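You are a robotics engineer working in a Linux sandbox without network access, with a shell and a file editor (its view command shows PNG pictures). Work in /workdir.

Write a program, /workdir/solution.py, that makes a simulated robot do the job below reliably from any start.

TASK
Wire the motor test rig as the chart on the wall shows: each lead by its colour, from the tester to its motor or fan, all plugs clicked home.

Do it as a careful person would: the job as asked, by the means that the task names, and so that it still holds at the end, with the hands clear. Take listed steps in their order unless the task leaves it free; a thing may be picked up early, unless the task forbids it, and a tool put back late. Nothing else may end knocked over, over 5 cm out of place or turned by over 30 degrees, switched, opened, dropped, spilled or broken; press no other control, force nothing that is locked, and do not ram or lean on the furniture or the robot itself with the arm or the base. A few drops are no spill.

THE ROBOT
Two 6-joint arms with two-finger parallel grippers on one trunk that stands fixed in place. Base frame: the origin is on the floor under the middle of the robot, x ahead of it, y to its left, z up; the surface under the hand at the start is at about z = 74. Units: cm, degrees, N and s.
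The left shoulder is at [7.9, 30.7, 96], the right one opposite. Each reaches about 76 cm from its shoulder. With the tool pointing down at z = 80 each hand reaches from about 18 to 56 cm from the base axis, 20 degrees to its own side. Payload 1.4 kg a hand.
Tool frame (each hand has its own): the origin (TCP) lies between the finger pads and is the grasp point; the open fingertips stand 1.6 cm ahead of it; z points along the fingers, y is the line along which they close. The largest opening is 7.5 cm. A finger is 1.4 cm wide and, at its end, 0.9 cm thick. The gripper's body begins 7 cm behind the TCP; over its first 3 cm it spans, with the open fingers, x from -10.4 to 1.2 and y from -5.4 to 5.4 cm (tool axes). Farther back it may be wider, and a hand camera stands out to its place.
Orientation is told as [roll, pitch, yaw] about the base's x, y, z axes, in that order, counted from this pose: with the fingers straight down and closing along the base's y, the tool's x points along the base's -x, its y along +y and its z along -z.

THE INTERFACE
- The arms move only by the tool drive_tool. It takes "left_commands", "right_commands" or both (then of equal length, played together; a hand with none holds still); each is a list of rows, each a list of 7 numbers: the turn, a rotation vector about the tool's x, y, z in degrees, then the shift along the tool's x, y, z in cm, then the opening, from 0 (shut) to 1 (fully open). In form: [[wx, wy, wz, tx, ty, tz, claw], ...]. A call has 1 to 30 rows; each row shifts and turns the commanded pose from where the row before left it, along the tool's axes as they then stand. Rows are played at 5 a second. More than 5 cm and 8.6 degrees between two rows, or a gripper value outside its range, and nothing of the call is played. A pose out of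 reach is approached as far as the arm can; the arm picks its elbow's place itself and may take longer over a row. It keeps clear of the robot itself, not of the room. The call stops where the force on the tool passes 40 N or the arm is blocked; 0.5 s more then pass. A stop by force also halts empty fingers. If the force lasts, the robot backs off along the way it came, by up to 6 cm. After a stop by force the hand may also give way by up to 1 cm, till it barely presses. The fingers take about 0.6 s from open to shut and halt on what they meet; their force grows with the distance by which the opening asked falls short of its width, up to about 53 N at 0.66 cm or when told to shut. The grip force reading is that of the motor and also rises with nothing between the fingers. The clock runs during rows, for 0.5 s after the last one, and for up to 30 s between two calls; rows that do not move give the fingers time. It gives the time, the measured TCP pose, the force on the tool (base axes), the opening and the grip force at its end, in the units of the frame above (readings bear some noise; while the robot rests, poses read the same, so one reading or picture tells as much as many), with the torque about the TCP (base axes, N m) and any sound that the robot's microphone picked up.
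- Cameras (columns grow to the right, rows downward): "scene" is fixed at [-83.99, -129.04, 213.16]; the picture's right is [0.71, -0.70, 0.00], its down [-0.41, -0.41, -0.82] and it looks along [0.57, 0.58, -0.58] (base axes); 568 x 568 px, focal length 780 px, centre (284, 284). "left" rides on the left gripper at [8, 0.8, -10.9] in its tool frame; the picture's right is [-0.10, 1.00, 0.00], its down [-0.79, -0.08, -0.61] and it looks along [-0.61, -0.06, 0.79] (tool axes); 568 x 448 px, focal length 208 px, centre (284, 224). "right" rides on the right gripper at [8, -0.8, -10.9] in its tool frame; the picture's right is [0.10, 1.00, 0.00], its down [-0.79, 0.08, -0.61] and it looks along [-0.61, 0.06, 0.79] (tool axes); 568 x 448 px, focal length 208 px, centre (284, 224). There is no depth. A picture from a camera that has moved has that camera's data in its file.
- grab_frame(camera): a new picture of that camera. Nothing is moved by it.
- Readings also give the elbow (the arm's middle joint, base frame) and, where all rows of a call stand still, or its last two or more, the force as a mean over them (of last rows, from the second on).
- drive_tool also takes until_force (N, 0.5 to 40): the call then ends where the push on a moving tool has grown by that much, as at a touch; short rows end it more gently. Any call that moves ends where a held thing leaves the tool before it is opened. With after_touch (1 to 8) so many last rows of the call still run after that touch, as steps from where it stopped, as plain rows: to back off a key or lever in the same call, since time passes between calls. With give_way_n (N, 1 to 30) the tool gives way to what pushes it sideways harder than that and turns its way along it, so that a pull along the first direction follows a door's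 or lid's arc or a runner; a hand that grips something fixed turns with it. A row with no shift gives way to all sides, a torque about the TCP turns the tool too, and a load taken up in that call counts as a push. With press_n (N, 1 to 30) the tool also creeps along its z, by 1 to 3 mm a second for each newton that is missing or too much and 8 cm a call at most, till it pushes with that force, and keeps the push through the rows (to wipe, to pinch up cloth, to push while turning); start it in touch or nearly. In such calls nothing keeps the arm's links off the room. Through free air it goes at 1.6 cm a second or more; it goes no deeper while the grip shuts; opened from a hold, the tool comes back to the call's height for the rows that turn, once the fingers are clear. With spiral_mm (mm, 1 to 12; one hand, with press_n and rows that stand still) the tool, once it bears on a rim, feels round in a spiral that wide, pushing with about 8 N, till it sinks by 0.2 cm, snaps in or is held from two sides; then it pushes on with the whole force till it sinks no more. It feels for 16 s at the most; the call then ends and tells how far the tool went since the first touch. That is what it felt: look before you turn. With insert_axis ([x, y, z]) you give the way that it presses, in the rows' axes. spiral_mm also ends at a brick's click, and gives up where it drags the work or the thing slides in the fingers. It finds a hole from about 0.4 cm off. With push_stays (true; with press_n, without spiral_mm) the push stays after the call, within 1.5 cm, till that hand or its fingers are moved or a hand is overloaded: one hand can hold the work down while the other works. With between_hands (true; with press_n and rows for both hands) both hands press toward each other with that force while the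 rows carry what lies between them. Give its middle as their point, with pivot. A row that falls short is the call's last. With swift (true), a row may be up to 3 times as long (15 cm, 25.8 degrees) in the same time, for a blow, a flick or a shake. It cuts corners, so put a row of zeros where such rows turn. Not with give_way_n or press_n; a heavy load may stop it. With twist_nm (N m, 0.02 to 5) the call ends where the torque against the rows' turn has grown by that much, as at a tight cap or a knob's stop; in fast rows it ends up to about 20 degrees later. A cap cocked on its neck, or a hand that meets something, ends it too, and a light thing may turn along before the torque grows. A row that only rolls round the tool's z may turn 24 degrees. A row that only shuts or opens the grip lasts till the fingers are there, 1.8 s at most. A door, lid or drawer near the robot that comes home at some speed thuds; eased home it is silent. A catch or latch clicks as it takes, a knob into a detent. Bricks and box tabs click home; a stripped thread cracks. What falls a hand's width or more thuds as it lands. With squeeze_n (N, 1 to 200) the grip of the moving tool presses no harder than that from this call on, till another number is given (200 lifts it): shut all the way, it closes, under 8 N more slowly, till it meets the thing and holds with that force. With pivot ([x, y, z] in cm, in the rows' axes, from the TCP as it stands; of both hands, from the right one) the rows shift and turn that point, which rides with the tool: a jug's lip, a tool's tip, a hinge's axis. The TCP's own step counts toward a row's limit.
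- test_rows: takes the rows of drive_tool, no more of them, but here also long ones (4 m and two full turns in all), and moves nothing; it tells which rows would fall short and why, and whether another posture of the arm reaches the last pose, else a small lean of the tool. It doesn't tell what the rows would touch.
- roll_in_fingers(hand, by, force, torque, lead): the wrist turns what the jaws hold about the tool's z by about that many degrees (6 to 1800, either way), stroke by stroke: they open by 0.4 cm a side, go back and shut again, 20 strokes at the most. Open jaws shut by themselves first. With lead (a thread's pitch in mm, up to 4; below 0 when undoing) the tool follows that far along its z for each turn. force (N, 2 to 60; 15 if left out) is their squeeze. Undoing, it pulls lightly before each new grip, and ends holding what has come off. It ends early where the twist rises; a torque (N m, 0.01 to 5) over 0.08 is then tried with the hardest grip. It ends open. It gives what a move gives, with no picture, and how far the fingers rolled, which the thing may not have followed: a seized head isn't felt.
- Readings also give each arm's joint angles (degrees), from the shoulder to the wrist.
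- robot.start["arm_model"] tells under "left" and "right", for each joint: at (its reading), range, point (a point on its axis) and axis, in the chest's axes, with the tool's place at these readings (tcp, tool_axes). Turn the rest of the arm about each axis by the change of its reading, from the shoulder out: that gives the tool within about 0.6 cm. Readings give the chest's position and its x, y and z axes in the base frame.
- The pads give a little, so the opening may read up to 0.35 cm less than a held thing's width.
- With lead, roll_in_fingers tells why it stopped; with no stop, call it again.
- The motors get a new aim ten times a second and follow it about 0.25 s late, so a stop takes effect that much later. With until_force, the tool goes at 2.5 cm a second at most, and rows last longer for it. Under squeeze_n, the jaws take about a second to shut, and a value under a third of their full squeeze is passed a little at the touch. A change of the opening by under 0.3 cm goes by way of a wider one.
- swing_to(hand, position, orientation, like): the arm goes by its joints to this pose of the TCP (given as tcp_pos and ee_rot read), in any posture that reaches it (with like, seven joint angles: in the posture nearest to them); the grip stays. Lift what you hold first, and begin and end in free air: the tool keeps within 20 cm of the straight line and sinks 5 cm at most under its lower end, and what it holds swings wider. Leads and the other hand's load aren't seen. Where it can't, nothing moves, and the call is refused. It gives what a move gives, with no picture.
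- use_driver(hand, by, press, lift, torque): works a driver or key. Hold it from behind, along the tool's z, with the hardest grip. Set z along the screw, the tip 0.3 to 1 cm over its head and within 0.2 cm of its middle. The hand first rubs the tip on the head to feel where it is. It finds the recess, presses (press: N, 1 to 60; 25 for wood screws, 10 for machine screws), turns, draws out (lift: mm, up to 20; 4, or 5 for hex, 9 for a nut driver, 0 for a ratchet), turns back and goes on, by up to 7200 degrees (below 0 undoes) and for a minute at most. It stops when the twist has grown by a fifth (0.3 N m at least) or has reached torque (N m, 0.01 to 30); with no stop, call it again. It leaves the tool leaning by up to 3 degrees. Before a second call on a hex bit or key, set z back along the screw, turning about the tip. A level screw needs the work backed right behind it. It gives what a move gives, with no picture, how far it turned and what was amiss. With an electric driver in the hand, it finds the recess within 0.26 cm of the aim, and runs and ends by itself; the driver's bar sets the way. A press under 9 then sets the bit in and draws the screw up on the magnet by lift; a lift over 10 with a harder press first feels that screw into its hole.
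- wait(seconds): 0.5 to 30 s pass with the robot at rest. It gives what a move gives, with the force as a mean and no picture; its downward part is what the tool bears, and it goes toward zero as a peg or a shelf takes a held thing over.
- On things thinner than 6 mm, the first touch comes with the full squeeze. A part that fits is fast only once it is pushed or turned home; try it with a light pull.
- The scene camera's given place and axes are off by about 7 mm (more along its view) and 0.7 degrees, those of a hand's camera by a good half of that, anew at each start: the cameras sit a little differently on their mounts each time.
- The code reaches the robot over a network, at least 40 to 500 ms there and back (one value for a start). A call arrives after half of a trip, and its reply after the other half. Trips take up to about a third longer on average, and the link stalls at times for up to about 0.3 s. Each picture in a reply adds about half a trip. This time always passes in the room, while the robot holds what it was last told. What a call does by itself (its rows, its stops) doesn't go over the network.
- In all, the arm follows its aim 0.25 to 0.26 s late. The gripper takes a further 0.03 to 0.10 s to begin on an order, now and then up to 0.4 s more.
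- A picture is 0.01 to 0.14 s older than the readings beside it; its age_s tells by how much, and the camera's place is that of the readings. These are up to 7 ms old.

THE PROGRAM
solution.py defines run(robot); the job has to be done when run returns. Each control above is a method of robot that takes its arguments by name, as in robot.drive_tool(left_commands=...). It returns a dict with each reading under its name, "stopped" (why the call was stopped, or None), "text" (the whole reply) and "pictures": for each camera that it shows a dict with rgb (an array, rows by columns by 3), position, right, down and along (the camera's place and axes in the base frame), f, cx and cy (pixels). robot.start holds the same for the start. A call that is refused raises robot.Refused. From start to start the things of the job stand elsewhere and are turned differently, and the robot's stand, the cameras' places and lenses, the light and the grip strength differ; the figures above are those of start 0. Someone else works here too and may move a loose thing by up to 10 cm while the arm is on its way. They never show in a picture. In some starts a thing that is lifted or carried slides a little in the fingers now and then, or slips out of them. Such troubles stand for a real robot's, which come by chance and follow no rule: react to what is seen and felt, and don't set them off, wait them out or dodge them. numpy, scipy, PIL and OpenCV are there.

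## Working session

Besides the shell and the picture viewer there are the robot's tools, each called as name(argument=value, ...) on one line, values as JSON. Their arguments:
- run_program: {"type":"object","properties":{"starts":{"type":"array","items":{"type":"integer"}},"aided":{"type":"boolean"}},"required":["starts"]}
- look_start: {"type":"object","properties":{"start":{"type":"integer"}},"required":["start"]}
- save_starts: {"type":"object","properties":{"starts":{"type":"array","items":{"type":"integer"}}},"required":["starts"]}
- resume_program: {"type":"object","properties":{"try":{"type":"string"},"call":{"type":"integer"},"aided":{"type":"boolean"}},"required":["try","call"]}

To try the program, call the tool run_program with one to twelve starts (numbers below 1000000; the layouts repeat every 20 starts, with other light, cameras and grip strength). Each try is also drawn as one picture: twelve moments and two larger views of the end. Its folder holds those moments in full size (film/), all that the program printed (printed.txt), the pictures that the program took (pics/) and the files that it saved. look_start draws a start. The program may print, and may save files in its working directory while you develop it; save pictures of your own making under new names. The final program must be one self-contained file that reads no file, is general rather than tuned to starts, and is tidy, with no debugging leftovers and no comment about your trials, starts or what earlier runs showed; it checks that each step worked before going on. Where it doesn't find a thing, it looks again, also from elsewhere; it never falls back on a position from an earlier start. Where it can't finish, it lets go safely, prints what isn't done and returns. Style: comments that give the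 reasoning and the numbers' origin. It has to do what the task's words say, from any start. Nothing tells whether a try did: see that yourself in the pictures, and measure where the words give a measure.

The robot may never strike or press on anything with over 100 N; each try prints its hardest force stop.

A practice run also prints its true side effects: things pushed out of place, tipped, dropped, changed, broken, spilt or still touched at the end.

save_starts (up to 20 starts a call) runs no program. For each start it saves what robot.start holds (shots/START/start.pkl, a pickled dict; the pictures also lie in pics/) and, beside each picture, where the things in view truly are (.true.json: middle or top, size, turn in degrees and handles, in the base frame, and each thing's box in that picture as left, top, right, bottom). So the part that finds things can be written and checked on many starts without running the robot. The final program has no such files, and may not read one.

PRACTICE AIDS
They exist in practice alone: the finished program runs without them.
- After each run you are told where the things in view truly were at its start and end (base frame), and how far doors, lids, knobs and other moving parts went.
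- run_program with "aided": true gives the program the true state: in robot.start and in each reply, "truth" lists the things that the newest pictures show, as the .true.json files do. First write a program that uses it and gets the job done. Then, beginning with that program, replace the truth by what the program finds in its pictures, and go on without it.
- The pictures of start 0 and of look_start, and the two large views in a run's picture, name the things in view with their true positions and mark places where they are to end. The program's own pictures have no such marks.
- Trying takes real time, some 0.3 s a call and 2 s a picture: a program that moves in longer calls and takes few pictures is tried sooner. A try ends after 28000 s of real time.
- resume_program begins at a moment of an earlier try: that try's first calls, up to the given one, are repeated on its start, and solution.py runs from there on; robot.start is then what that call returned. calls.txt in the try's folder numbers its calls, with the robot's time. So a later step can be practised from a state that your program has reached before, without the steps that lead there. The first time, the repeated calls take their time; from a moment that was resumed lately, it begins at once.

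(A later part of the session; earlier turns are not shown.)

```bash
cd /workdir && sed -n 420,940p src/c_job.py
```

```text
        if self.blocked(tool):
            return np.inf
        raised = {self.chart[socket[1]] for socket in self.filled if abs(SOCKETS[socket][0] - tool[1, 3]) < 9}
        return (self.effort(grasp.arm, tool, shifted(tool, (0, 0, HOVER))) + grasp.hindrance(self.bench, raised)
                + self.tried(grasp) + 0.2 * (grasp.arm is not self.active))

    def tried(self, grasp):
        """The cost for grasps that failed at the same spot; twice as much if they leant alike."""
        return sum(1.2 + 1.2 * (abs(old.lean - grasp.lean) < 5) for old in self.failed
                   if np.linalg.norm((old.tool(old.plug.T) - grasp.tool(grasp.plug.T))[:3, 3]) < 2)

    def effort(self, arm, *tools):
        """The arm's strain, and more where it works across the robot's middle: stretched out, it is softer."""
        return arm.strain(*tools) + 0.7 * ramp(arm.outward * (self.middle - tools[0][1, 3]), ACROSS / 3, ACROSS)

    def ways_to_plug(self, colour):
        """(cost, grasp, action, goal) for each plug that one arm could take straight to a socket."""
        plugs, sockets = self.loose[colour], self.open_sockets(colour)
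        for arm, plug, socket in itertools.product(self.arms, filter(self.pluggable, plugs), sockets):
            grasp, goal = Grasp.for_plugging(arm, plug), at_socket(socket, -NOSE[0] - 1)
            cost = self.grasp_cost(grasp) + self.effort(arm, grasp.tool(goal))
            if len(plugs) == 2:
                # The other plug lies still unless it is dragged or this one passes over it, which
                # twists the lead. The loop lies flat if the left plug goes to the left socket.
                y, partner = plug.place[1], self.other_end(plug)
                its_goal = sum(SOCKETS[other][0] for other in sockets) - goal[1, 3]
                cost += (0.1 * max(0, np.linalg.norm(partner - goal[:3, 3]) - SLACK)
                         + 5 * passes(y, goal[1, 3], partner[1])
                         + 0.4 * ((partner[1] - y) * (its_goal - goal[1, 3]) < 0)
                         + 0.6 * changes_hands(partner[1], its_goal, self.middle))
            yield cost, grasp, self.plug_in, socket

    def ways_to_unplug(self, colour):
        """The same for starting over with a lead that is begun. That is dear, but the only cure for
        one that is twisted or wound round another, so it gets cheaper with each setback in a row."""
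        for arm, socket in itertools.product(self.arms, self.filled.intersection(self.sockets(colour))):
            grasp = Grasp.for_plugging(arm, Plug(colour, at_socket(socket, -NOSE[0]), 0))
            yield (1.5 + 6.5 * ramp(self.fumbles[colour], STUCK, 0) + self.tried(grasp)
                   + self.effort(arm, grasp.tool(grasp.plug.T)), grasp, self.unplug, socket)

    def ways_to_hoist(self, colour, aim):
        """The same for lifting a whole lead by one plug and laying it down round y = `aim`."""
        for arm, plug, lean in itertools.product(self.arms, self.loose[colour], LEANS):
            grasp = Grasp.from_above(arm, plug, lean)
            cost = self.grasp_cost(grasp)
            if cost < np.inf and self.hoisting(grasp, aim):
                # The plug in the hand is laid more exactly, so it should be the one toward the lanes.
                yield (cost + (40 - lean) / 100 + 0.8 * plug.on_side + abs(heading(plug.T)) / 300
                       + 0.3 * (self.curl(plug) * aim < 0), grasp, self.hoist, aim)

    def curl(self, plug):
        """1 if the lead's U lies to this plug's left, -1 if to its right."""
        rest = ([other.place for other in self.loose[plug.colour] if other is not plug]
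                or [T[:3, 3] for T in self.bench.cable(plug.colour)] or [plug.place])
        return 1 if apply(inv(level(plug.T)), np.mean(rest, 0))[1] > 0 else -1

    def hoisting(self, grasp, aim):
        """The tool's way for a hoist, or None: up over the lead, so that it is drawn out of
        any other like a thread; across; then down and away from the side that it curls to, so that
        the hanging plug is set on its nose and topples with its tail toward the robot."""
        arm, plug, side = grasp.arm, grasp.plug, self.curl(grasp.plug)
        x = plug.place[0] + max(-6, ROBOT_FRONT + 7.5 - self.estimate.ahead(plug.place))
        y = plug.place[1] + 3 * side
        y = arm.outward * max(arm.outward * y, arm.outward * self.middle - ACROSS / 2)
        lands = aim + side * (APART / 2 + 1.5)  # toppling, the plug comes back by that much
        held = inv(hold(grasp.lean, grasp.back, HIGH))
        way = [arm.aloft(held, place) for place in ((x, y, HANG - 14), (x, y, HANG), (-13, lands, HANG),
                                                    (LANDS_X, lands, HANG), (LANDS_X - 9, lands - 8 * side, HANG - 15))]
        return None if any(T is None for T in way) else way

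    def ways_to_shift(self, plug):
        """The same for laying one plug where it can be taken better, a little nearer its socket
        but not past the lead's other end."""
        y, partner = plug.place[1], self.other_end(plug)[1]
        lane = [SOCKETS[socket][0] for socket in self.open_sockets(plug.colour)]
        aim = y + np.clip(min(lane, key=lambda end: abs(end - y)) - y, -8, 8)
        if len(lane) == 2 and passes(y, aim + 5 * np.sign(aim - y), partner):
            aim = y
        again = sum(np.linalg.norm(place - plug.place) < 3 for place in self.shifted_from)
        for arm, turn, lean, ahead in itertools.product(self.arms, (0, 180), LEANS, (0, 0.6, -0.6)):
            grasp = Grasp.from_above(arm, plug, lean, turn, ahead)
            cost = self.grasp_cost(grasp)
            if cost < np.inf:
                there = grasp._replace(turn=0).tool(pose((-10, aim, LYING_Z)))
                yield (2.5 + cost + again + min(arm.strain(there), 2.5) + 0.3 * abs(ahead) + abs(lean - 25) / 100
                       + turn / 180 + abs(wrap(heading(plug.T) + turn)) / 300 - 0.4 * (not self.pluggable(plug)),
                       grasp, self.shift, aim)

    def ways_to_tug(self, colour, plugs):
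        """The same for drawing a plug out by its cable, best from 6 cm behind it."""
        others = [other for other in COLOURS if other != colour]
        anchors = [at_socket(socket, 0)[:3, 3] for socket in self.filled]
        for T in self.bench.cable(colour):
            place = T[:3, 3]
            # Within 7 cm of a socket a cable is in the air.
            if any(np.linalg.norm(place - anchor) < 7 for anchor in anchors):
                continue
            plug = min(plugs, key=lambda plug: np.linalg.norm(plug.place - place), default=None)
            away = T[:3, 0] * np.sign(T[:3, 0] @ (place - plug.place) if plug else -14 - place[0])
            cost = 5.5 + (abs(np.linalg.norm(plug.place - place) - 6) / 5 if plug else 1)
            cost += 15 * self.bench.taken(grid(T, (-1, 2), (-1.6, 1.6), (0, 0)), others)
            for arm, lean in itertools.product(self.arms, (30, 10, -10)):
                grasp = Grasp.from_above(arm, Plug(colour, shifted(T, (0, 0, LYING_Z - place[2])), 0), lean)
                pull = next((pull * away for pull in (7, 5, 3)
                             if not self.blocked(shifted(grasp.tool(grasp.plug.T), pull * away))), None)
                if pull is not None:
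                    yield cost + self.grasp_cost(grasp) + (7 - np.linalg.norm(pull)) / 5, grasp, self.tug, pull

    def landing(self, arm, aim):
        """Poses for the held plug over a clear spot near y = `aim`, the best first: facing the
        rig, where it can be taken for plugging."""
        (colour, held), anchor = self.held, self.anchor
        here = arm.tool @ held
        others = [other for other in COLOURS if other != colour]
        plugs = [plug.place for plugs in self.loose.values() for plug in plugs]
        # Turned the wrong way round, the cable keeps a kink. Of a lead with one end plugged in,
        # it has to bend toward the other socket; that decides for a plug that faces the robot.
        goals = [SOCKETS[socket][0] for socket in self.open_sockets(colour)]
        bias = 45 * np.sign(goals[0] - anchor[1]) * (len(goals) == 1)
        yaws = [yaw for yaw in (0, 30, -30, 60, -60, 100, -100, 140, -140)
                if abs(wrap(heading(here) - bias) + bias - yaw) < 170]
        spots = []
        for x, y in itertools.product(np.arange(-4, -21, -1.6), np.arange(MAT_Y[0] - 2, MAT_Y[1] + 7, 1.3)):
            room = grid(pose((x, y, LYING_Z)), (-3, 1.6), (-2.4, 2.4), (0, 0))
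            # Best is a spot that was seen to be free, 8 cm before the rig, apart from other plugs,
            # within the lead's span, on this side of its other end, and not under a plugged lead.
            cost = (abs(y - aim) / 4 + abs(x + 8) / 8 + 10 * self.bench.taken(room, others)
                    + 1.5 * (not self.bench.seen[self.bench.cells(room)].all())
                    + sum(4 * ramp(np.hypot((x - px) / 1.5, y - py), 4.5, 2.5) for px, py, _ in plugs)
                    + max(0, np.hypot(x - anchor[0], y - anchor[1]) - SPAN + 3) + 1.5 * passes(aim, y, anchor[1])
                    + sum(x > -11 and abs(y - SOCKETS[socket][0]) < 4 for socket in self.filled))
            # Pointing toward the lead's other end, the plug would twist the cable into a loop.
            spots += [(cost + abs(yaw) / 60 * (1 + (yaw * (y - anchor[1]) < 0)), pose((x, y, LYING_Z), yaw=yaw))
                      for yaw in yaws if cost < 12]
        spots = sorted(spots, key=lambda spot: spot[0])[:400]
        # The cable may draw the plug back by a centimetre when it is let go.
        spots.sort(key=lambda spot: spot[0] + sum(not self.pluggable(Plug(colour, shifted(spot[1], (back, 0, 0)), 0))
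                                                  for back in (0, 0, -1)))
        # A plug on its side tips over beyond 37 degrees. It is tried to both sides in turn, as the
        # cable's twist may work against one; it fits its socket either way up.
        on_side = Plug(colour, here, 0).on_side
        self.tipped[colour] += on_side
        roll = 60 * (-1) ** self.tipped[colour] * on_side
        for _, T in spots:
            T = T @ pose(roll=roll) @ inv(level(here)) @ here
            tool = T @ inv(held)
            lowest = min(apply(tool, HAND_POINTS)[:, 2].min(), apply(T, PLUG_CORNERS)[:, 2].min())
            if not self.blocked(tool) and arm.strain(tool) < 1:
                yield shifted(T, (0, 0, MAT_Z + 0.25 - lowest))

    # ---- handling

    def pick(self, grasp):
        """Takes the plug, steering by the hand's camera, and lifts it clear."""
        arm, plug = grasp.arm, grasp.plug
        gap = HIGH if grasp.cable_beside(self.bench) or grasp.lean != PLUGGING_LEAN else LOW
        arm.claw = (READY + 0.6) / OPENING
        above = shifted(grasp.tool(plug.T), (0, 0, HOVER + 2))
        self.failed.append(grasp)
        if not arm.go(shifted(above, (0, 0, 1)), above):
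            raise Setback("the hand didn't get over the plug")
        view = arm.look(self.filled)
        there = self.find(view, plug.colour, plug.place)
        seen = min(there, key=lambda other: np.linalg.norm(other.place - plug.place), default=None)
        guesses = [other for other in [seen, plug] if other and abs(wrap(heading(other.T) - heading(plug.T))) < 25]
        seen = max(filter(None, (follow_plug(view, guess, [0.4, 0.4, 0.4, 6, 6, 6]) for guess in guesses)),
                   key=score, default=None)
        # From so near, about half of a plug's edges show if it lies as thought.
        if not seen or seen.score < 0.42 or (seen.on_side and grasp.lean == PLUGGING_LEAN):
            raise Setback("the plug isn't as it was")
        sightings = [np.array([view.eye, seen.place])]
        seen = triangulate(seen, sightings)
        for height in (1.8, 0, 0, 0):  # the fingertips just over the plug, then round it till they are there
            arm.claw = READY / OPENING
            if not arm.nudge(shifted(grasp.tool(seen.T, gap), (0, 0, height)), until_force=TOUCH):
                raise Setback("the hand didn't get down to the plug")
            view = arm.look(self.filled)
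            # Over so short a way the joints are more exact than the far labels: what was seen moves along.
            sightings = [apply(arm.correction, line) for line in sightings]
            seen = Plug(plug.colour, arm.correction @ seen.T, seen.score)
            # Down at the mat, a cable may hide the plug from the camera; the last sight then holds.
            again = follow_plug(view, seen, [0.3, 0.2, 0.2, 2, 1, 3])
            if again:
                sightings[2:] = [(view.eye, again.place)]
                seen = triangulate(again, sightings)
            # Ahead and in height the grasp may use up half of the finger's 0.4 cm; sideways the pads centre it.
            off = (arm.tool - grasp.tool(seen.T, gap))[:3, 3] @ level(seen.T)[:3, :3]
            if not height and ((abs(off) < (0.17, 0.35, 0.17)).all() or arm.bearing > 10):
                break
        if off[2] > 0.4:
            raise Setback("the fingers rest on something")
        # The pads put the plug in their middle and square to them; it keeps its height and its dip,
        # which counts only beyond the few degrees that a picture can tell.
        held = inv(arm.tool) @ level(seen.T) @ pose(pitch=dip(seen.T) * (abs(dip(seen.T)) > CLEAR_DIP))
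        held[1, 3] = 0
        square = inv(hold(grasp.lean, 0, 0)) @ pose(yaw=grasp.turn)
        held[:3, :3] = (square @ pose(pitch=dip(square.T @ held)))[:3, :3]
        arm.grip(0)
        across = [k for k in (1, 2) if closed_on(arm.width, BODY[k])]
        if not across:
            raise Setback("the fingers didn't close on the plug alone")
        self.held, self.anchor = (plug.colour, held @ pose(roll=90 * (across == [2]))), self.other_end(plug)
        self.loose[plug.colour].remove(plug)
        self.carry(arm, [shifted(arm.tool @ self.held[1], (0, 0, HOVER))])

    def carry(self, arm, way, step=2.5):
        """Moves the held plug through these poses. If it slips out, the fingers close further."""
        width = arm.width
        through = arm.go(*(T @ inv(self.held[1]) for T in way), step=step)
        if arm.width < width - 0.3:
            self.held = None
            raise Setback("the plug slipped out")
        if not through:
            raise Setback("the hand was stopped on its way")

    def arc(self, arm, *ending):
        """A way for the held plug to the poses `ending`, or None. It goes in a high arc over the
        lead's other end, which keeps the cable in the air: else it would plough through the
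        other leads. It stays in front of the rig, where a plug that slips out can be got back."""
        anchor, held = self.anchor, self.held[1]
        start, end = arm.tool @ held, shifted(ending[0], (0, 0, max(0, 2.5 - ending[0][2, 3])))
        turn, travel = to_step(inv(start) @ end)[3:], np.linalg.norm(end[:3, 3] - start[:3, 3])
        for radius in (SPAN - 5, SPAN - 14, 0):  # as high as the arm can
            way = []
            for t in np.linspace(0, 1, 5):
                T = start @ from_step(np.r_[0, 0, 0, turn * t])
                x, y, z = start[:3, 3] * (1 - t) + end[:3, 3] * t
                x = np.clip(x, -12, -8) if radius else x
                height = np.sqrt(max(0, radius ** 2 - (x - anchor[0]) ** 2 - (y - anchor[1]) ** 2))
                T[:3, 3] = x, y, max(z, anchor[2] + min(height, HOVER + travel))
                way.append(T)
            way.append(shifted(end, (way[-1][0, 3] - end[0, 3], 0, 2)))
            way = [self.off_frame(T @ inv(held)) @ held for T in way] + [end, *ending]
            if arm.can_go(*(T @ inv(held) for T in way)):
                return way
        return None

    def lay_down(self, arm, aim):
        """Lays the held plug on the mat near y = `aim`. Tells whether there was a way."""
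        colour = self.held[0]
        for T in itertools.islice(self.landing(arm, aim), 0, 40, 2):
            way = self.arc(arm, T)
            if way:
                self.carry(arm, way[:-1] + [shifted(T, (0, 0, 1.5))])
                arm.look(self.filled, self.held[1])
                arm.nudge(T @ inv(self.held[1]), until_force=TOUCH)
                self.loose[colour].append(Plug(colour, T, 0))
                self.release(arm)
                return True
        return False

    def release(self, arm):
        """Opens a shut hand and leaves upward. At the sockets it stays clear of the neighbours; on
        the mat it opens wider than the body's diagonal (2.7 cm), so that no plug stays wedged."""
        self.held = None
        if arm.claw == 0:
            arm.grip(READY + 0.5 if arm.tool[2, 3] < 0 else READY - 0.3)
        self.rise(arm)

    def let_go(self, arm):
        """Frees the hand after a setback: a plug is laid on a clear spot, or else set down here."""
        try:
            if self.held and self.lay_down(arm, arm.tool[1, 3]):
                return
        except Setback:
            pass
        if self.held:
            tool = self.off_frame(shifted(arm.tool, (min(0, -7 - arm.tool[0, 3]), 0, 0)))
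            arm.go(tool, shifted(tool, (0, 0, MAT_Z + 1.2 - apply(tool, HAND_POINTS)[:, 2].min())), until_force=15)
        self.release(arm)

    def shift(self, grasp, aim):
        """Lays one plug anew."""
        self.pick(grasp)
        self.shifted_from.append(grasp.plug.place)
        if not self.lay_down(grasp.arm, aim):
            raise Setback("there is no better place for the plug")

    def hoist(self, grasp, aim):
        """Lays a whole lead anew: first the hanging plug, then the held one beside where that came to lie."""
        arm, colour, side = grasp.arm, grasp.plug.colour, self.curl(grasp.plug)
        tools = self.hoisting(grasp, aim)
        self.pick(grasp)
        way = [tool @ self.held[1] for tool in tools]
        self.carry(arm, way[:3], step=2)
        self.layers.append(colour)
        self.hoisted[colour] += 1
        self.fumbles[colour] = 0
        self.carry(arm, way[3:4], step=1)
        arm.rest(3)  # for the swing to die down
        self.carry(arm, way[4:], step=1)
        partner = Plug(colour, pose((LANDS_X - 3, aim + side * APART / 2, LYING_Z)), 0)
        self.anchor, y = partner.place, aim - side * APART / 2
        over = grasp.tool(pose((LANDS_X - 5, y, MAT_Z + 10)))
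        if not self.blocked(over) and arm.can_go(over):
            self.carry(arm, [over @ self.held[1]], step=1.5)
            partner = (self.find(arm.look(self.filled, self.held[1]), colour) or [partner])[0]
        self.loose[colour], self.anchor = [partner], partner.place
        if not self.lay_down(arm, side * min(side * y, side * partner.place[1] - APART + 1.5)):
            raise Setback("there is no place for the plug")

    def tug(self, grasp, pull):
        """Pinches the cable on the mat and draws it along itself; its plug follows."""
        arm, (colour, T) = grasp.arm, (grasp.plug.colour, grasp.plug.T)
        self.failed.append(grasp)
        arm.claw = 2.2 / OPENING
        arm.go(shifted(grasp.tool(T), (0, 0, HOVER + 3)), shifted(grasp.tool(T), (0, 0, 3)))
        near = [shifted(other, (0, 0, T[2, 3] - other[2, 3]))
                for other in Bench([arm.look(self.filled)], self.bench.plugs).cable(colour)]
        closest = min(near, key=lambda other: np.linalg.norm((other - T)[:3, 3]), default=None)
        if closest is None or np.linalg.norm((closest - T)[:3, 3]) > 2:
            raise Setback("the cable isn't where it was")
        tool = grasp.tool(shifted(T, (0, 1, 0) * ((closest - T)[:3, 3] @ T[:3, :3]) @ T[:3, :3].T), 0)
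        for height in (1, -0.25):  # at last just onto the mat
            arm.nudge(shifted(tool, (0, 0, height)), until_force=TOUCH)
        arm.grip(0)
        if not 0.08 < arm.width < CABLE + 0.1:
            raise Setback("the fingers didn't close on the cable alone")
        arm.go(shifted(tool, (0, 0, 1)), shifted(tool, pull + (0, 0, 1)), step=1.5)
        self.release(arm)

    def check_hold(self, arm, taken):
        """Looks at the rig and at the plug in the hand, which may have slid since it was taken:
        mostly up or down, as the pads fix it sideways."""
        view = arm.look(self.filled, taken)
        tool = view.cam @ inv(arm.mount)
        fits = [(*fit_plug(view, tool @ taken, [0.06, 0.015, 0.2 + abs(z), 1, 0.5, 0.3], (0, 0, z, 0, 0, 0)), z)
                for z in (0, -0.3, -0.6, 0.3)]
        T, _, _ = max(fits, key=lambda fit: fit[1] - 0.15 * abs(fit[2]))
        self.held = self.held[0], inv(tool) @ T

    def plug_in(self, grasp, socket):
        """Takes a plug to its socket and clicks it home."""
        arm = grasp.arm
        self.pick(grasp)
        taken = self.held[1]
        in_hand = Plug(grasp.plug.colour, hold(grasp.lean, grasp.back, LOW) @ taken, 0)
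        if in_hand.on_side or dip(in_hand.T) < -CLEAR_DIP - 2:
            raise Setback("the plug sits askew in the fingers")
        # The plug comes down close to the rig, where no neighbour's cable can cross before it.
        way = self.arc(arm, at_socket(socket, 2.2, 2.0))
        if not way:
            raise Setback("the arm can't get to the socket")
        self.carry(arm, way)
        for aside, top, bottom in OFFERS:
            def tool(gap, height):
                return shifted(at_socket(socket, gap, height), (0, aside, 0)) @ inv(self.held[1])

            for gap in (1.2, 0.7, 0.4):  # each look and step takes out most of what the last one missed
                self.check_hold(arm, taken)
                arm.nudge(tool(gap, top))
            if arm.press([tool(-0.5, top), tool(-0.6, bottom)], tool(-NOSE[0], 0), at_socket(socket, -TIP)[:3, 3]):
                self.filled.add(socket)
                self.fumbles[grasp.plug.colour] = 0
                return self.release(arm)
            self.carry(arm, [at_socket(socket, 1.8, 0.3)], step=0.6)
        raise Setback("the plug didn't click home")

    def grip_seated(self, arm, socket):
        """Closes the fingers on a plug in its socket. Gives the tool's pose with that plug home."""
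        plug = at_socket(socket, -NOSE[0])
        home = plug @ hold(PLUGGING_LEAN, PLUGGING_BACK, LOW)
        arm.claw = READY / OPENING
        over = shifted(home, (-0.5, 0, HOVER))
        if not (arm.can_go(over, home) and arm.go(over)):
            raise Setback("the hand didn't get over the socket")
        for height in (3, 1.8, 0, 0):
            view = arm.look(self.filled)
            if height:  # from lower down, the cable hides the plug's rear
                _, y, z = rear_offset(view, plug)
            # 0.2 cm short of home, as the plug may stand out by that much.
            if not arm.nudge(shifted(home, (-0.2, y, z + height)), until_force=TOUCH):
                raise Setback("the hand didn't get down to the socket")
        arm.grip(0)
        if not closed_on(arm.width, BODY[1]):
            raise Setback("the fingers didn't close on the plug alone")
        return home

    def unplug(self, grasp, socket):
        """Draws a plug straight out of its socket and lays it down, for the lead to be hoisted."""
        arm, colour = grasp.arm, grasp.plug.colour
        self.failed.append(grasp)
        home = self.grip_seated(arm, socket)
        self.held, self.anchor = (colour, inv(home) @ grasp.plug.T), (self.loose[colour] or [grasp.plug])[0].place
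        self.carry(arm, [at_socket(socket, 4)], step=0.4)
        if not self.one_is_out():
            raise Setback("the plug didn't come out")
        self.filled.remove(socket)
        self.fumbles[colour] = STUCK
        if not self.lay_down(arm, SOCKETS[socket][0]):
            raise Setback("there is no place for the plug")

    def do_best(self, colour, *kinds):
        """Goes the cheapest way that the arm can. `kinds`: the ways of each kind, with what
        those of the next kind cost at least, which are only worked out if need be."""
        ways = []
        for kind, limit in kinds:
            ways = sorted(ways + list(kind), key=lambda way: way[0])
            for cost, grasp, action, goal in [way for way in ways if way[0] < limit][:30]:
                self.use(grasp.arm)
                # Tried 6 mm nearer to the robot, as the closer look may move the goal.
                tool = shifted(grasp.tool(grasp.plug.T), (-0.6, 0, 0))
                way = [shifted(tool, (0, 0, HOVER + 3)), tool]
                if action == self.plug_in:
                    way += [grasp.tool(at_socket(goal, 3.5, 2.5)), grasp.tool(at_socket(goal, -NOSE[0]))]
                if grasp.arm.can_go(*way):
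                    action(grasp, goal)
                    if action != self.tug:
                        self.failed.pop()
                    self.note(colour, 0.4 * (action != self.plug_in))  # so that moving about ends
                    return
            ways = [way for way in ways if way[0] >= limit]
        raise Setback("no plug is within reach" if self.loose[colour] else "no loose plug is to be seen")

    # ---- checking

    def one_is_out(self):
        """Whether, by ear, fewer latches hold than sockets are counted as filled."""
        return sum(arm.latched for arm in self.arms) < len(self.filled)

    def inspect(self):
        """Looks at all plugged sockets from above and strikes out those whose plug is out.
        Gives the ones whose plug stands askew or proud."""
        offsets = {}
        for y in (17, 0, -20):  # the middles of the three groups of sockets
            sockets = [socket for socket in self.filled if abs(SOCKETS[socket][0] - y) < 8.5]
            if sockets:
                arm = self.arms[int(y < self.middle)]
                self.use(arm)
                arm.claw = 1.0
                arm.go(pose((-3, y, 9), pitch=-20) @ DOWN)
                view = arm.look(self.filled)
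                offsets.update({socket: self.offset(view, socket) for socket in sockets})
        # An unlatched plug can stay halfway in; if a latch was heard to open, it is the one that is off most.
        for socket in sorted(offsets, key=offsets.get, reverse=True):
            if offsets[socket] == np.inf or self.one_is_out():
                self.filled.remove(socket)
                self.note(self.chart[socket[1]], 1)
        return [socket for socket in sorted(self.filled, key=SOCKETS.get) if offsets[socket] > ASKEW]

    def offset(self, view, socket):
        """How far the plug in this socket is off its place; infinite if the mouth shows instead of it."""
        home = at_socket(socket, -NOSE[0])
        mouth = view.pixels([[(0, home[1, 3] + aside, -0.15) for aside in (-0.3, 0, 0.3)]])
        if view.sample(view.likeness[self.chart[socket[1]]], mouth, cv2.INTER_LINEAR).mean() < 0.2:
            return np.inf
        return np.linalg.norm(rear_offset(view, home))

    def press_again(self, socket):
        """Takes a latched plug that its cable has drawn askew, and pushes it home and square."""
        self.pressed[socket] += 1
        plug = at_socket(socket, -NOSE[0])
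        arm = min(self.arms, key=lambda arm: self.effort(arm, Grasp.for_plugging(arm, plug).tool(plug))
                  + 0.2 * (arm is not self.active))
        self.use(arm)
        home = self.grip_seated(arm, socket)
        arm.press([home], home, at_socket(socket, -TIP)[:3, 3], forces=(3, 6))
        for _ in range(2):  # the plug follows the hand, which friction has left off its aim
            arm.look(self.filled, inv(home) @ plug)
            arm.nudge(home)
        self.release(arm)

    # ---- the whole

    def work_on(self, colour, slot):
        """One handling of a lead: straight to its socket (or to `slot`) where that is easy, else
        a step that makes it so."""
        if not self.loose[colour]:
            self.survey([colour], 10)
        plugs = self.loose[colour]
        direct = self.ways_to_plug(colour) if slot is None else self.ways_to_hoist(colour, slot)
        shifts = (way for plug in plugs for way in self.ways_to_shift(plug))
        self.do_best(colour, ([*direct, *self.ways_to_unplug(colour)], 2.1), (shifts, 5.5),
                     (self.ways_to_tug(colour, plugs), 20))

    def attempt(self, colour, step, *arguments):
        """Does a step on this lead; if it fails, frees the hand and notes the setback."""
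        try:
            step(*arguments)
        except (Setback, self.active.robot.Refused) as setback:
            print(f"{colour} lead: {setback}")
            self.note(colour, 1)
            self.let_go(self.active)

    def run(self):
        self.begin()
        while True:
            self.survey(COLOURS, 5)
            move = self.plan()
            if move:
                self.attempt(move[0], self.work_on, *move)
                if self.one_is_out():
                    self.inspect()
                continue
            before = len(self.filled)
            # If it is askew again after two pushes, its cable holds it so; it is latched all the same.
            askew = [socket for socket in self.inspect() if self.pressed[socket] < 2]
            if len(self.filled) == before and not askew:
                return
            for socket in askew:
                self.attempt(self.chart[socket[1]], self.press_again, socket)

    def finish(self):
        """Leaves both hands empty and clear of the work."""
        for arm in sorted(self.arms, key=lambda arm: arm is not self.active):
            self.let_go(arm)
            arm.station(PARKED)


def run(robot):
    job = Job(robot)
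    try:
        job.run()
    except (Setback, robot.Refused) as reason:
        print(f"Stopped: {reason}")
    job.finish()
    left = [f"{end} {channel}" for end, channel in SOCKETS if (end, channel) not in job.filled]
    print("Not plugged in: " + ", ".join(left) if left else "All ten plugs are clicked home.")
```

```bash
cd /workdir && cat src/b_arm.py && cat src/dev.py drops.py
```

```text
# --------------------------------------------------------------------------
# The arms
# --------------------------------------------------------------------------


class Chain:
    """An arm's six joints, from robot.start["arm_model"]."""

    def __init__(self, model, chest):
        self.used = [k for k, axis in enumerate(model["axis"]) if any(axis)]
        self.at, self.limits, axes, self.points = (np.array(model[key], float)[self.used]
                                                   for key in ("at", "range", "axis", "point"))
        self.axes = axes / np.linalg.norm(axes, axis=1, keepdims=True)
        self.chest = chest
        self.tool = pose(model["tcp"])
        self.tool[:3, :3] = Rotation.from_matrix(np.array(model["tool_axes"]).T).as_matrix()

    def forward(self, angles):
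        """The tool's pose, and how it shifts and turns for a degree of each joint."""
        T, axes, points = self.chest, [], []
        for axis, point, turn in zip(self.axes, self.points, angles - self.at):
            axes.append(T[:3, :3] @ axis)
            points.append(apply(T, point))
            step = from_step(np.r_[0, 0, 0, axis * turn])
            step[:3, 3] = point - step[:3, :3] @ point
            T = T @ step
        T = T @ self.tool
        return T, np.hstack([np.radians(np.cross(axes, T[:3, 3] - np.array(points))), axes]).T

    def inverse(self, T, angles=None):
        """The joint angles that come closest to T, and the miss that is left. The search starts
        at `angles`, or in the usual posture: turned toward T, elbow up, wrist straight."""
        if angles is None:
            dx, dy, _ = T[:3, 3] - apply(self.chest, self.points[0])
            toward = np.degrees(np.arctan2(dy, dx))
            angles = np.array([toward, 30, 110, 20, 90, wrap(toward - heading(T @ pose(yaw=90)) + 90)])
        for _ in range(30):
            now, J = self.forward(angles)
            miss = np.r_[T[:3, 3] - now[:3, 3], to_step(T @ inv(now))[3:]]
            if np.abs(miss).max() < 1e-5:
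                break
            step = np.linalg.solve(J.T @ J + 1e-4 * np.eye(6), J.T @ miss)
            angles = angles + step * min(1, 15 / np.abs(step).max())
        return angles, np.linalg.norm(miss)


class Estimate:
    """A Kalman filter for what stands between the readings and the rig: the rig's place
    (x, y, z, yaw in the base frame) and, for each arm, the six joints' zero errors and a
    remainder at the tool (sag, play) that holds only near where it was seen."""

    # Where the search for the rig begins: within reach ahead, the sockets 4 cm over the bench.
    RIG, RIG_SPREAD = (50.0, 0.0, 78.0, 0.0), (6.0, 6.0, 0.3, 8.0)
    JOINT_SPREAD = (1.0, 1.5, 1.5, 3.0, 2.0, 3.0)  # adds up to the "2 to 6 degrees" at the tool
    LOCAL_SPREAD = np.array([0.15] * 3 + [0.35] * 3)
    LOCAL_RANGE = 25.0  # cm (or twice as many degrees) of travel in which the remainder changes

    def __init__(self):
        self.x = np.r_[self.RIG, np.zeros(24)]
        self.P = np.diag(np.r_[self.RIG_SPREAD, np.tile(np.r_[self.JOINT_SPREAD, self.LOCAL_SPREAD], 2)] ** 2)
        # Normal equations for the base frame's x along the rig's front: its offset and slope.
        self.front = np.array([[1e-3, 0, 1e-3 * self.RIG[0]], [0, 400, 0]])

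    @staticmethod
    def joints(arm):
        return slice(4 + 12 * arm.index, 10 + 12 * arm.index)

    @staticmethod
    def local(arm):
        return slice(10 + 12 * arm.index, 16 + 12 * arm.index)

    @property
    def rig(self):
        return pose(self.x[:3], yaw=self.x[3])

    def tool(self, arm, angles, x=None):
        """The true tool pose in the rig frame when the joints read `angles`."""
        x = self.x if x is None else x
        return (inv(pose(x[:3], yaw=x[3])) @ arm.chain.forward(angles + x[self.joints(arm)])[0]
                @ from_step(x[self.local(arm)]))

    def angles(self, arm, tool):
        """The joint readings at which the tool truly has this pose, and the miss."""
        angles, miss = arm.chain.inverse(self.rig @ tool @ inv(from_step(self.x[self.local(arm)])))
        return angles - self.x[self.joints(arm)], miss

    def ahead(self, points):
        """The base frame's x of these points. The filter can trade the rig's place against the
        joints' errors by 2 cm; the TCP's reading is good to millimetres, so this goes by that."""
        offset, slope = np.linalg.solve(self.front[:, :2], self.front[:, 2])
        return points[..., 0] + offset + slope * points[..., 1]

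    def forget(self, arm, travel):
        """Lets the remainder at the tool fade with the way that the arm has gone."""
        keep, part = np.exp(-travel / self.LOCAL_RANGE), self.local(arm)
        self.x[part] *= keep
        self.P[part] *= keep
        self.P[:, part] *= keep
        self.P[part, part] += np.diag(self.LOCAL_SPREAD ** 2) * (1 - keep ** 2)

    def learn(self, arm, angles, view, filled, starts):
        """Locates the view, from each of the guesses `starts` for the rig's error, and takes the
        best in. The greater the doubt, the more marks have to agree. Tells whether it worked."""
        expected = view.cam
        _, J = jacobian(lambda x: to_step(inv(expected) @ self.tool(arm, angles, x) @ arm.mount), self.x)
        spread = J @ self.P @ J.T
        doubt = np.sqrt(np.trace(spread[:3, :3])) + 0.4 * np.sqrt(np.trace(spread[3:, 3:]))  # cm at the rig
        best = None
        for start in starts:
            view.cam = expected
            result = locate(view, spread, float(np.clip(2 * doubt, 1.0, 7.0)), filled, J[:, :4] @ start)
            if result and (best is None or result[2] > best[2]):
                best = result
                if best[2] >= 10:
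                    break
        view.located = best is not None and best[2] >= (6 if doubt > 2 else 3)
        view.cam = expected
        if view.located:
            step, left, _ = best
            view.cam = expected @ from_step(step)
            gain = self.P @ J.T @ np.linalg.inv(spread)
            change = gain @ step
            for _ in range(3):  # the first corrections are too large for one linear step
                change += gain @ (step - to_step(inv(expected) @ self.tool(arm, angles, self.x + change) @ arm.mount))
            self.x = self.x + change
            self.P = self.P - gain @ (spread - left) @ gain.T
            x, y, _ = self.tool(arm, angles)[:3, 3]
            self.front += np.outer((1, y), (1, y, arm.read[0, 3] - x))
        return view.located


class Setback(Exception):
    """A step didn't work; the job goes on from a new look."""


class Arm:
    """One arm with its camera. Poses are true poses in the rig frame unless named "read"."""

    # Degrees per N m by which the joints trail their command; the wrist's motors are much the softer.
    YIELD = np.array([0.72] * 3 + [5.7] * 3)

    def __init__(self, robot, side, estimate):
        self.robot, self.side, self.estimate = robot, side, estimate
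        self.index, self.outward = (0, 1) if side == "left" else (1, -1)
        start = robot.start
        chest = pose(start["chest position"])
        chest[:3, :3] = Rotation.from_matrix(np.array(start["chest axes"]).T).as_matrix()
        self.chain = Chain(start["arm_model"][side], chest)
        self.latched = 0  # latches heard to take during this arm's calls, less those heard to open
        self.take(start)
        self.command = self.seen_from = self.read
        self.claw = 1.0
        self.given_mount = self.mount = inv(self.read) @ self.camera_of(start["pictures"][side])
        self.calibrated = False
        self.adrift = False          # whether a stop has made the commanded pose uncertain
        self.correction = np.eye(4)  # by which the last look moved the tool's estimate

    @staticmethod
    def camera_of(picture):
        T = pose(picture["position"])
        T[:3, :3] = Rotation.from_matrix(np.array([picture[key] for key in ("right", "down", "along")]).T).as_matrix()
        return T

    def listen(self, reply):
        """A latch takes with a "snap" and is pulled open with a "pop"."""
        heard = str(reply.get("heard"))
        self.latched += heard.count("snap") - heard.count("pop")
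        return reply

    def take(self, reply):
        """Notes a reply's readings."""
        self.listen(reply)
        self.width = reply[self.side + "_width"]
        self.bearing = reply[self.side + "_wrist_force"][2]  # N upward; friction alone gives up to 5
        self.posture = reply[self.side + "_joint angles"]
        self.angles = np.array(self.posture, float)[self.chain.used]
        self.set_read(pose(reply[self.side + "_tcp_pos"], *reply[self.side + "_ee_rot"]) @ DOWN)

    def set_read(self, read):
        self.read = read
        self.angles, _ = self.chain.inverse(read, self.angles)  # finer than the joints' own readings

    @property
    def tool(self):
        return self.estimate.tool(self, self.angles)

    def read_for(self, tool):
        """What the arm reads when the tool truly has this pose."""
        angles, miss = self.estimate.angles(self, tool)
        return self.chain.forward(angles)[0] if miss < 0.01 else self.estimate.rig @ tool

    def strain(self, *tools):
        """0 for poses well within reach, up to 1 near a joint's limit or with the arm
        stretched (where the hand can't be steered finely), and infinite beyond."""
        worst = 0
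        for tool in tools:
            angles, miss = self.estimate.angles(self, tool)
            room = np.minimum(angles - self.chain.limits[:, 0], self.chain.limits[:, 1] - angles)
            room[2] = min(room[2], angles[2] - 35)  # under 35 degrees the elbow is nearly straight
            if miss > 0.01 or room.min() < 3:
                return np.inf
            worst = max(worst, ramp(room.min(), 18, 3))
        return worst

    def aloft(self, held, place):
        """The tool's pose that holds a plug as high as `place`, with its lead hanging over that place,
        or None. The higher and farther off, the more the hand has to lean and to point away from
        the shoulder. The cable leaves the plug backward and comes down some 5.5 cm behind it."""
        dx, dy, _ = place - apply(inv(self.estimate.rig) @ self.chain.chest, self.chain.points[0])
        for share, lean in ((0.3, 55), (0.6, 60), (1, 70)):
            T = pose(pitch=-lean, yaw=share * np.degrees(np.arctan2(dy, dx))) @ DOWN @ held
            T[:3, 3] = place + 5.5 * T[:3, 0] * (1, 1, 0)
            if self.strain(T @ inv(held)) < 0.8:
                return T @ inv(held)
        return None

    def rows(self, goals, step, turn):
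        """Rows of at most `step` cm and `turn` degrees, from the commanded pose along straight
        lines through these read poses."""
        rows, start = [], self.command
        for goal in goals:
            rotation, shift = to_step(inv(start) @ goal)[3:], goal[:3, 3] - start[:3, 3]
            count = int(max(1, np.ceil(np.linalg.norm(shift) / step), np.ceil(np.linalg.norm(rotation) / turn)))
            for _ in range(count):
                row = np.r_[shift / count @ start[:3, :3], rotation / count]
                rows.append([*row[3:].tolist(), *row[:3].tolist(), self.claw])
                start = start @ from_step(row)
        return rows

    def can_go(self, *goals):
        """Whether the arm gets through these poses without meeting the robot or a limit."""
        rows = self.rows([self.read_for(goal) for goal in goals], 30, 60)
        reply = self.listen(self.robot.test_rows(**{self.side + "_commands": rows}))
        return "fall short" not in reply["text"]

    def drive(self, rows, **options):
        """Plays rows and keeps track of the commanded pose. Tells whether all went through."""
        for first in range(0, len(rows), 30):  # the most that a call takes
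            part = rows[first:first + 30]
            reply = self.robot.drive_tool(**{self.side + "_commands": part}, **options)
            self.take(reply)
            for row in part:
                self.command = self.command @ from_step(row[3:6] + row[:3])
            if reply["stopped"] or "out of reach" in reply["text"] or "measured one" in reply["text"]:
                self.command, self.adrift = self.read, True
                return False
        return True

    def go_read(self, *goals, step=3.0, turn=6.0, **options):
        return self.drive(self.rows(goals, step, turn), **options)

    def go(self, *goals, **options):
        return self.go_read(*map(self.read_for, goals), **options)

    def station(self, place):
        """Goes to a place (x, y, z, lean) in free air, given in the base frame for the left arm;
        the right one mirrors it. After a stop the commanded pose is only roughly known, and a
        move by the joints sets it anew."""
        x, y, z, lean = place
        goal = pose((x, y * self.outward, z), pitch=-lean) @ DOWN
        if self.go_read(goal, step=4.0, turn=8.0) and self.adrift:
            try:
                self.take(self.robot.swing_to(hand=self.side, position=goal[:3, 3].tolist(), orientation=[0, -lean, 0],
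                                              like=self.posture))
                self.adrift = False
            except self.robot.Refused:
                pass

    def nudge(self, goal, **options):
        """Moves the command by what the tool is short of the goal, which makes up for friction."""
        return self.go_read(self.command @ inv(self.read) @ self.read_for(goal), step=1.0, **options)

    def rest(self, seconds):
        self.take(self.robot.wait(seconds=seconds))

    def grip(self, opening):
        self.claw = opening / OPENING
        self.drive([[0, 0, 0, 0, 0, 0, self.claw]])

    def braced(self, tool, point, force):
        """The read pose to ask for so that the tool stays at `tool` while it pushes toward the
        sockets with `force` at `point`: each joint is asked beyond by as much as it will yield."""
        angles, _ = self.estimate.angles(self, tool)
        _, J = self.chain.forward(angles)
        turn = self.estimate.rig[:3, :3]
        push, lever = turn[:, 0] * force, turn @ (point - tool[:3, 3])
        torques = (np.degrees(J[:3].T @ push) + J[3:].T @ np.cross(lever, push)) / 100  # N m
        return self.chain.forward(angles + self.YIELD * torques)[0]

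    def press(self, way, home, point, forces=(3, 6, 10, 15)):
        """Slides through the poses `way`, then pushes toward `home` ever harder, till a latch is
        heard or the hand tips, as it does on a flat face. Tells whether the latch holds.
        The last 15 N cover the latch and the joints' friction; more would only bend the wrist."""
        lag, before = self.command @ inv(self.read), self.latched
        going = self.go_read(*(lag @ self.read_for(T) for T in way), step=0.15)
        for force in forces:
            if going and self.latched <= before and np.linalg.norm(to_step(inv(home) @ self.tool)[3:]) < 3:
                going = self.go_read(lag @ self.braced(home, point, force), step=0.3, turn=1.0)
        self.go_read(lag @ self.read_for(home), step=0.6, turn=2.0)
        return self.latched > before

    def picture(self):
        return self.listen(self.robot.grab_frame(camera=self.side))["pictures"][self.side]

    def calibrate(self):
        """Finds the camera's true mount from the fully open fingers."""
        self.rest(0.5)
        picture = self.picture()
        self.given_mount = inv(self.read) @ self.camera_of(picture)
        mount = find_mount(View(picture, self.given_mount), -self.outward)
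        self.calibrated = mount is not None
        self.mount = mount if self.calibrated else self.given_mount

    def look(self, filled=(), held=None, starts=((0, 0, 0, 0),)):
        """A new view, located by the rig's labels where they show. `filled`: the sockets whose
        mouths plugs hide; `held`: the pose of a plug in the hand."""
        picture = self.picture()
        self.set_read(self.camera_of(picture) @ inv(self.given_mount))
        before, moved = self.tool, to_step(inv(self.seen_from) @ self.read)
        self.estimate.forget(self, 0.5 + np.linalg.norm(moved[:3]) + np.linalg.norm(moved[3:]) / 2)
        self.seen_from = self.read
        tool = self.tool
        view = View(picture, tool @ self.mount)
        for side in (1, -1):
            view.cover(apply(tool, (np.array(FINGER_HULL) + (0, self.width / 2, 0)) * (1, side, 1)))
        view.cover(apply(tool, PALM_HULL))
        if held is not None:
            view.cover(apply(tool @ held, PLUG_CORNERS))
        self.estimate.learn(self, self.angles, view, filled, starts)
        self.correction = self.tool @ inv(before)
        return view


# ---- development only ----
import pickle, time, traceback
np.set_printoptions(suppress=True, linewidth=200, precision=2, legacy='1.25')
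LOG = []
import builtins
DEV = []
def print(*a, **k):
    line = ' '.join(map(str, a)); DEV.append(line)
    if not line.startswith((' ', '#')): builtins.print(line)
class Spy:
    def __init__(s, robot): s.r = robot; s.start = robot.start; s.Refused = robot.Refused; s.n = 0; s.truth = robot.start.get('truth'); s.t=0; s.said=set()
    def __getattr__(s, name):
        f = getattr(s.r, name)
        def call(**kw):
            s.n += 1
            r = f(**kw)
            if r.get('truth') and name == 'grab_frame': s.truth = r['truth']
            s.t = r.get('t', s.t)
            extra = [l for l in r['text'].split('\n') if not l.startswith(('left_', 'right_', 'chest', 't:', 'taken', 'left joints allow', 'right joints allow', 'every row', ' stops so', 'stops so', 'force stops')) and 'stops so far' not in l[:30] and l not in s.said]; s.said |= {l for l in extra if 'hardest' in l}
            if extra: print('   #%d' % s.n, 'TEST' * (name == 'test_rows'), ' | '.join(extra)[:110 if name == 'test_rows' else 330])
            LOG.append(dict(n=s.n, name=name, kw=kw, r={k: v for k, v in r.items() if k != 'pictures'}))
            return r
        return call
def show(T): return '%s %s' % (T[:3, 3].round(2), Rotation.from_matrix(T[:3, :3]).as_euler('xyz', degrees=True).round(1))
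JOB = [None]
def tp(colour, near):
    job = JOB[0]; robot = job.arms[0].robot
    c = [(np.linalg.norm(apply(inv(job.estimate.rig), t['centre']) - near), t) for t in robot.truth or [] if t['name'] == colour + ' plug']
    if not c: return ''
    t = min(c, key=lambda a: a[0])[1]
    return 'TRUE %s yaw %.0f tilt %s' % (t['centre'], t['yaw'] + 90 - job.estimate.x[3], t.get('tilt'))
def fmt(a):
    if isinstance(a, Grasp): return '<%s %s lean %s back %.1f turn %s>' % (a.arm.side, fmt(a.plug), a.lean, a.back, a.turn)
    if isinstance(a, Plug): return '%s %s s%.2f' % (a.colour, show(a.T), a.score)
    if isinstance(a, Arm): return a.side
    if isinstance(a, View): return ''
    if isinstance(a, np.ndarray) and a.shape == (4, 4): return show(a)
    if isinstance(a, list): return '[%d]' % len(a) if a and isinstance(a[0], View) else '[' + ', '.join(map(fmt, a)) + ']'
    return str(a)
def trace(cls, name, before=False, after=None):
    f = getattr(cls, name)
    def g(self, *a, **k):
        robot = JOB[0].arms[0].robot
        if before: print('#%d t%.0f %s' % (robot.n, robot.t, name), *map(fmt, a))
        r = f(self, *a, **k)
        if after: print('  #%d %s ->' % (robot.n, name), after(self, r, *a))
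        return r
    setattr(cls, name, g)
_look = Arm.look
def look(self, *a, **k):
    before = self.tool
    v = _look(self, *a, **k)
    LOG[-1].update(side=self.side, cam=v.cam, tool=self.tool, mount=self.mount, width=self.width, x=self.estimate.x.copy(), located=v.located, filled=set(a[0]) if a else set(), held=a[1] if len(a) > 1 else None)
    d = to_step(inv(before) @ self.tool); R = before[:3, :3]
    if not v.located or np.abs(d[:3]).max() > .35: print('   #%d look %s %s tool' % (self.robot.n, self.side[0], 'ok' if v.located else 'NOT LOCATED'), show(self.tool @ DOWN), 'corr', R @ d[:3], (R @ d[3:]).round(1))
    return v
Arm.look = look
_follow = follow_plug
def follow_plug(view, plug, spread):
    r = _follow(view, plug, spread); a = JOB[0].active
    LOG[-1].update(prior=plug.T, colour=plug.colour, found=r and r.T)
    print('   #%d follow' % a.robot.n, fmt(r), r and 'share %.2f rel %s' % (colour_share(view, r.colour, r.T), apply(inv(level(r.T)), a.tool[:3, 3])), tp(plug.colour, plug.place))
    return r
GR = hold(PLUGGING_LEAN, PLUGGING_BACK, LOW)
trace(Job, 'begin', after=lambda s, r: (s.chart, s.estimate.x[:4]))
def short(p): return '%s(%.0f,%.0f,%.0f%s s%.1f)' % (p.colour[0], *p.place[:2], heading(p.T), ' SIDE' * bool(p.on_side), p.score)
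def surveyed(s, r, cs, most):
    b = s.bench; n = s.arms[0].robot.n
    if b.views:
        im = np.zeros(b.PLACES.shape[:2] + (3,), np.uint8); im[b.seen] = 50
        for c, col in zip(COLOURS, [(0, 0, 255), (0, 200, 0), (255, 60, 60), (0, 255, 255), (255, 255, 255)]):
            im[b.masks[c] > 0] = col
            for p in s.loose[c]: cv2.polylines(im, [np.array(b.cells(apply(p.T, [(-1.1, -.8, 0), (1.1, -.8, 0), (1.9, 0, 0), (1.1, .8, 0), (-1.1, .8, 0)]))[::-1], np.int32).T.copy()], True, col, 2)
        cv2.imwrite('map_%03d.png' % n, im[::-1, ::-1])
    return '%d views ' % len(b.views) + ' '.join(short(p) for c in cs for p in s.loose[c])
trace(Job, 'survey', after=surveyed)
_first = first_move
def first_move(leads, done, caught, under, middle):
    t = time.process_time(); r = _first(leads, done, caught, under, middle)
    print('  #%d plan ->' % JOB[0].arms[0].robot.n, r, 'caught', ' '.join(a[0] + b[0] + '_' * ((a, b) in under) for a, b in sorted(caught)), 'awkward', ''.join(c[0] for c in leads if leads[c].awkward), '%.0fs' % (time.process_time() - t))
    return r
def listed(name):
    f = getattr(Job, name)
    def g(self, *a):
        ways = sorted(f(self, *a), key=lambda w: w[0])
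        print('   ways', name[8:], ' | '.join('%.1f %s y%.0f l%s %s' % (c, g.arm.side[0], g.plug.place[1], g.lean, ''.join(map(str, goal))[:8] if name == 'ways_to_plug' else '') for c, g, _, goal in ways[:4] if c < 50))
        return ways
    setattr(Job, name, g)
listed('ways_to_plug'); listed('ways_to_hoist'); listed('ways_to_shift')
trace(Job, 'hoist', True); trace(Job, 'plug_in', True); trace(Job, 'shift', True); trace(Job, 'tug', True, lambda s, r, g, p: g.arm.width); trace(Job, 'inspect', True)
trace(Job, 'pick', after=lambda s, r, g: 'held %s width %s' % (show(hold(g.lean, g.back, LOW) @ s.held[1]), g.arm.width))
trace(Job, 'arc', after=lambda s, r, *a: r and 'top %.0f end %s' % (max(T[2, 3] for T in r), show(r[-1])))
trace(Job, 'check_hold', after=lambda s, r, a, h: 'held %s plug %s %s' % (show(GR @ s.held[1]), show(a.tool @ s.held[1]), tp(s.held[0], (a.tool @ s.held[1])[:3, 3])))
trace(Arm, 'press', after=lambda a, r, *_: '%s tip %s' % (r, JOB[0].held and apply(a.tool @ JOB[0].held[1], (TIP, 0, 0))))
trace(Job, 'offset', after=lambda s, r, view, socket: '%s %.2f %s' % (socket, r, view.located))
trace(Job, 'press_again', True); trace(Job, 'unplug', True); listed('ways_to_unplug')
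_rear = rear_offset
def rear_offset(view, home):
    r = _rear(view, home); a = JOB[0].active
    if view.eye[2] < 16: print('   #%d rear' % a.robot.n, r, 'tool', show(a.tool @ inv(hold(PLUGGING_LEAN, PLUGGING_BACK, LOW))), 'eye', view.eye)
    return r
trace(Arm, 'calibrate', after=lambda s, r: (s.calibrated, to_step(inv(s.given_mount) @ s.mount)))
_init = Job.__init__
def init(self, robot): JOB[0] = self; _init(self, robot)
Job.__init__ = init
_run = run
def run(robot):
    t = time.time()
    try: _run(Spy(robot))
    finally:
        pickle.dump(LOG, open('log.pkl', 'wb')); print('rig', JOB[0].estimate.x[:4], 'real %.0f cpu %.0f' % (time.time() - t, time.process_time())); open('dev.txt', 'w').write('\n'.join(DEV) + '\n')
_carry = Job.carry
RNG = np.random.default_rng(); DROPS = [0]
def _drop(self, arm, way, step=2.5):
    if DROPS[0] < 4 and len(way) > 1 and RNG.random() < 0.2:
        DROPS[0] += 1
        k = RNG.integers(1, len(way) + 1)
        _carry(self, arm, way[:k], step)
        print('   #%d DROP at' % arm.robot.n, show(way[k - 1]))
        arm.grip(3.2); arm.rest(0.5); self.held = None
        raise Setback("DROPPED on purpose")
    return _carry(self, arm, way, step)
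Job.carry = _drop
```

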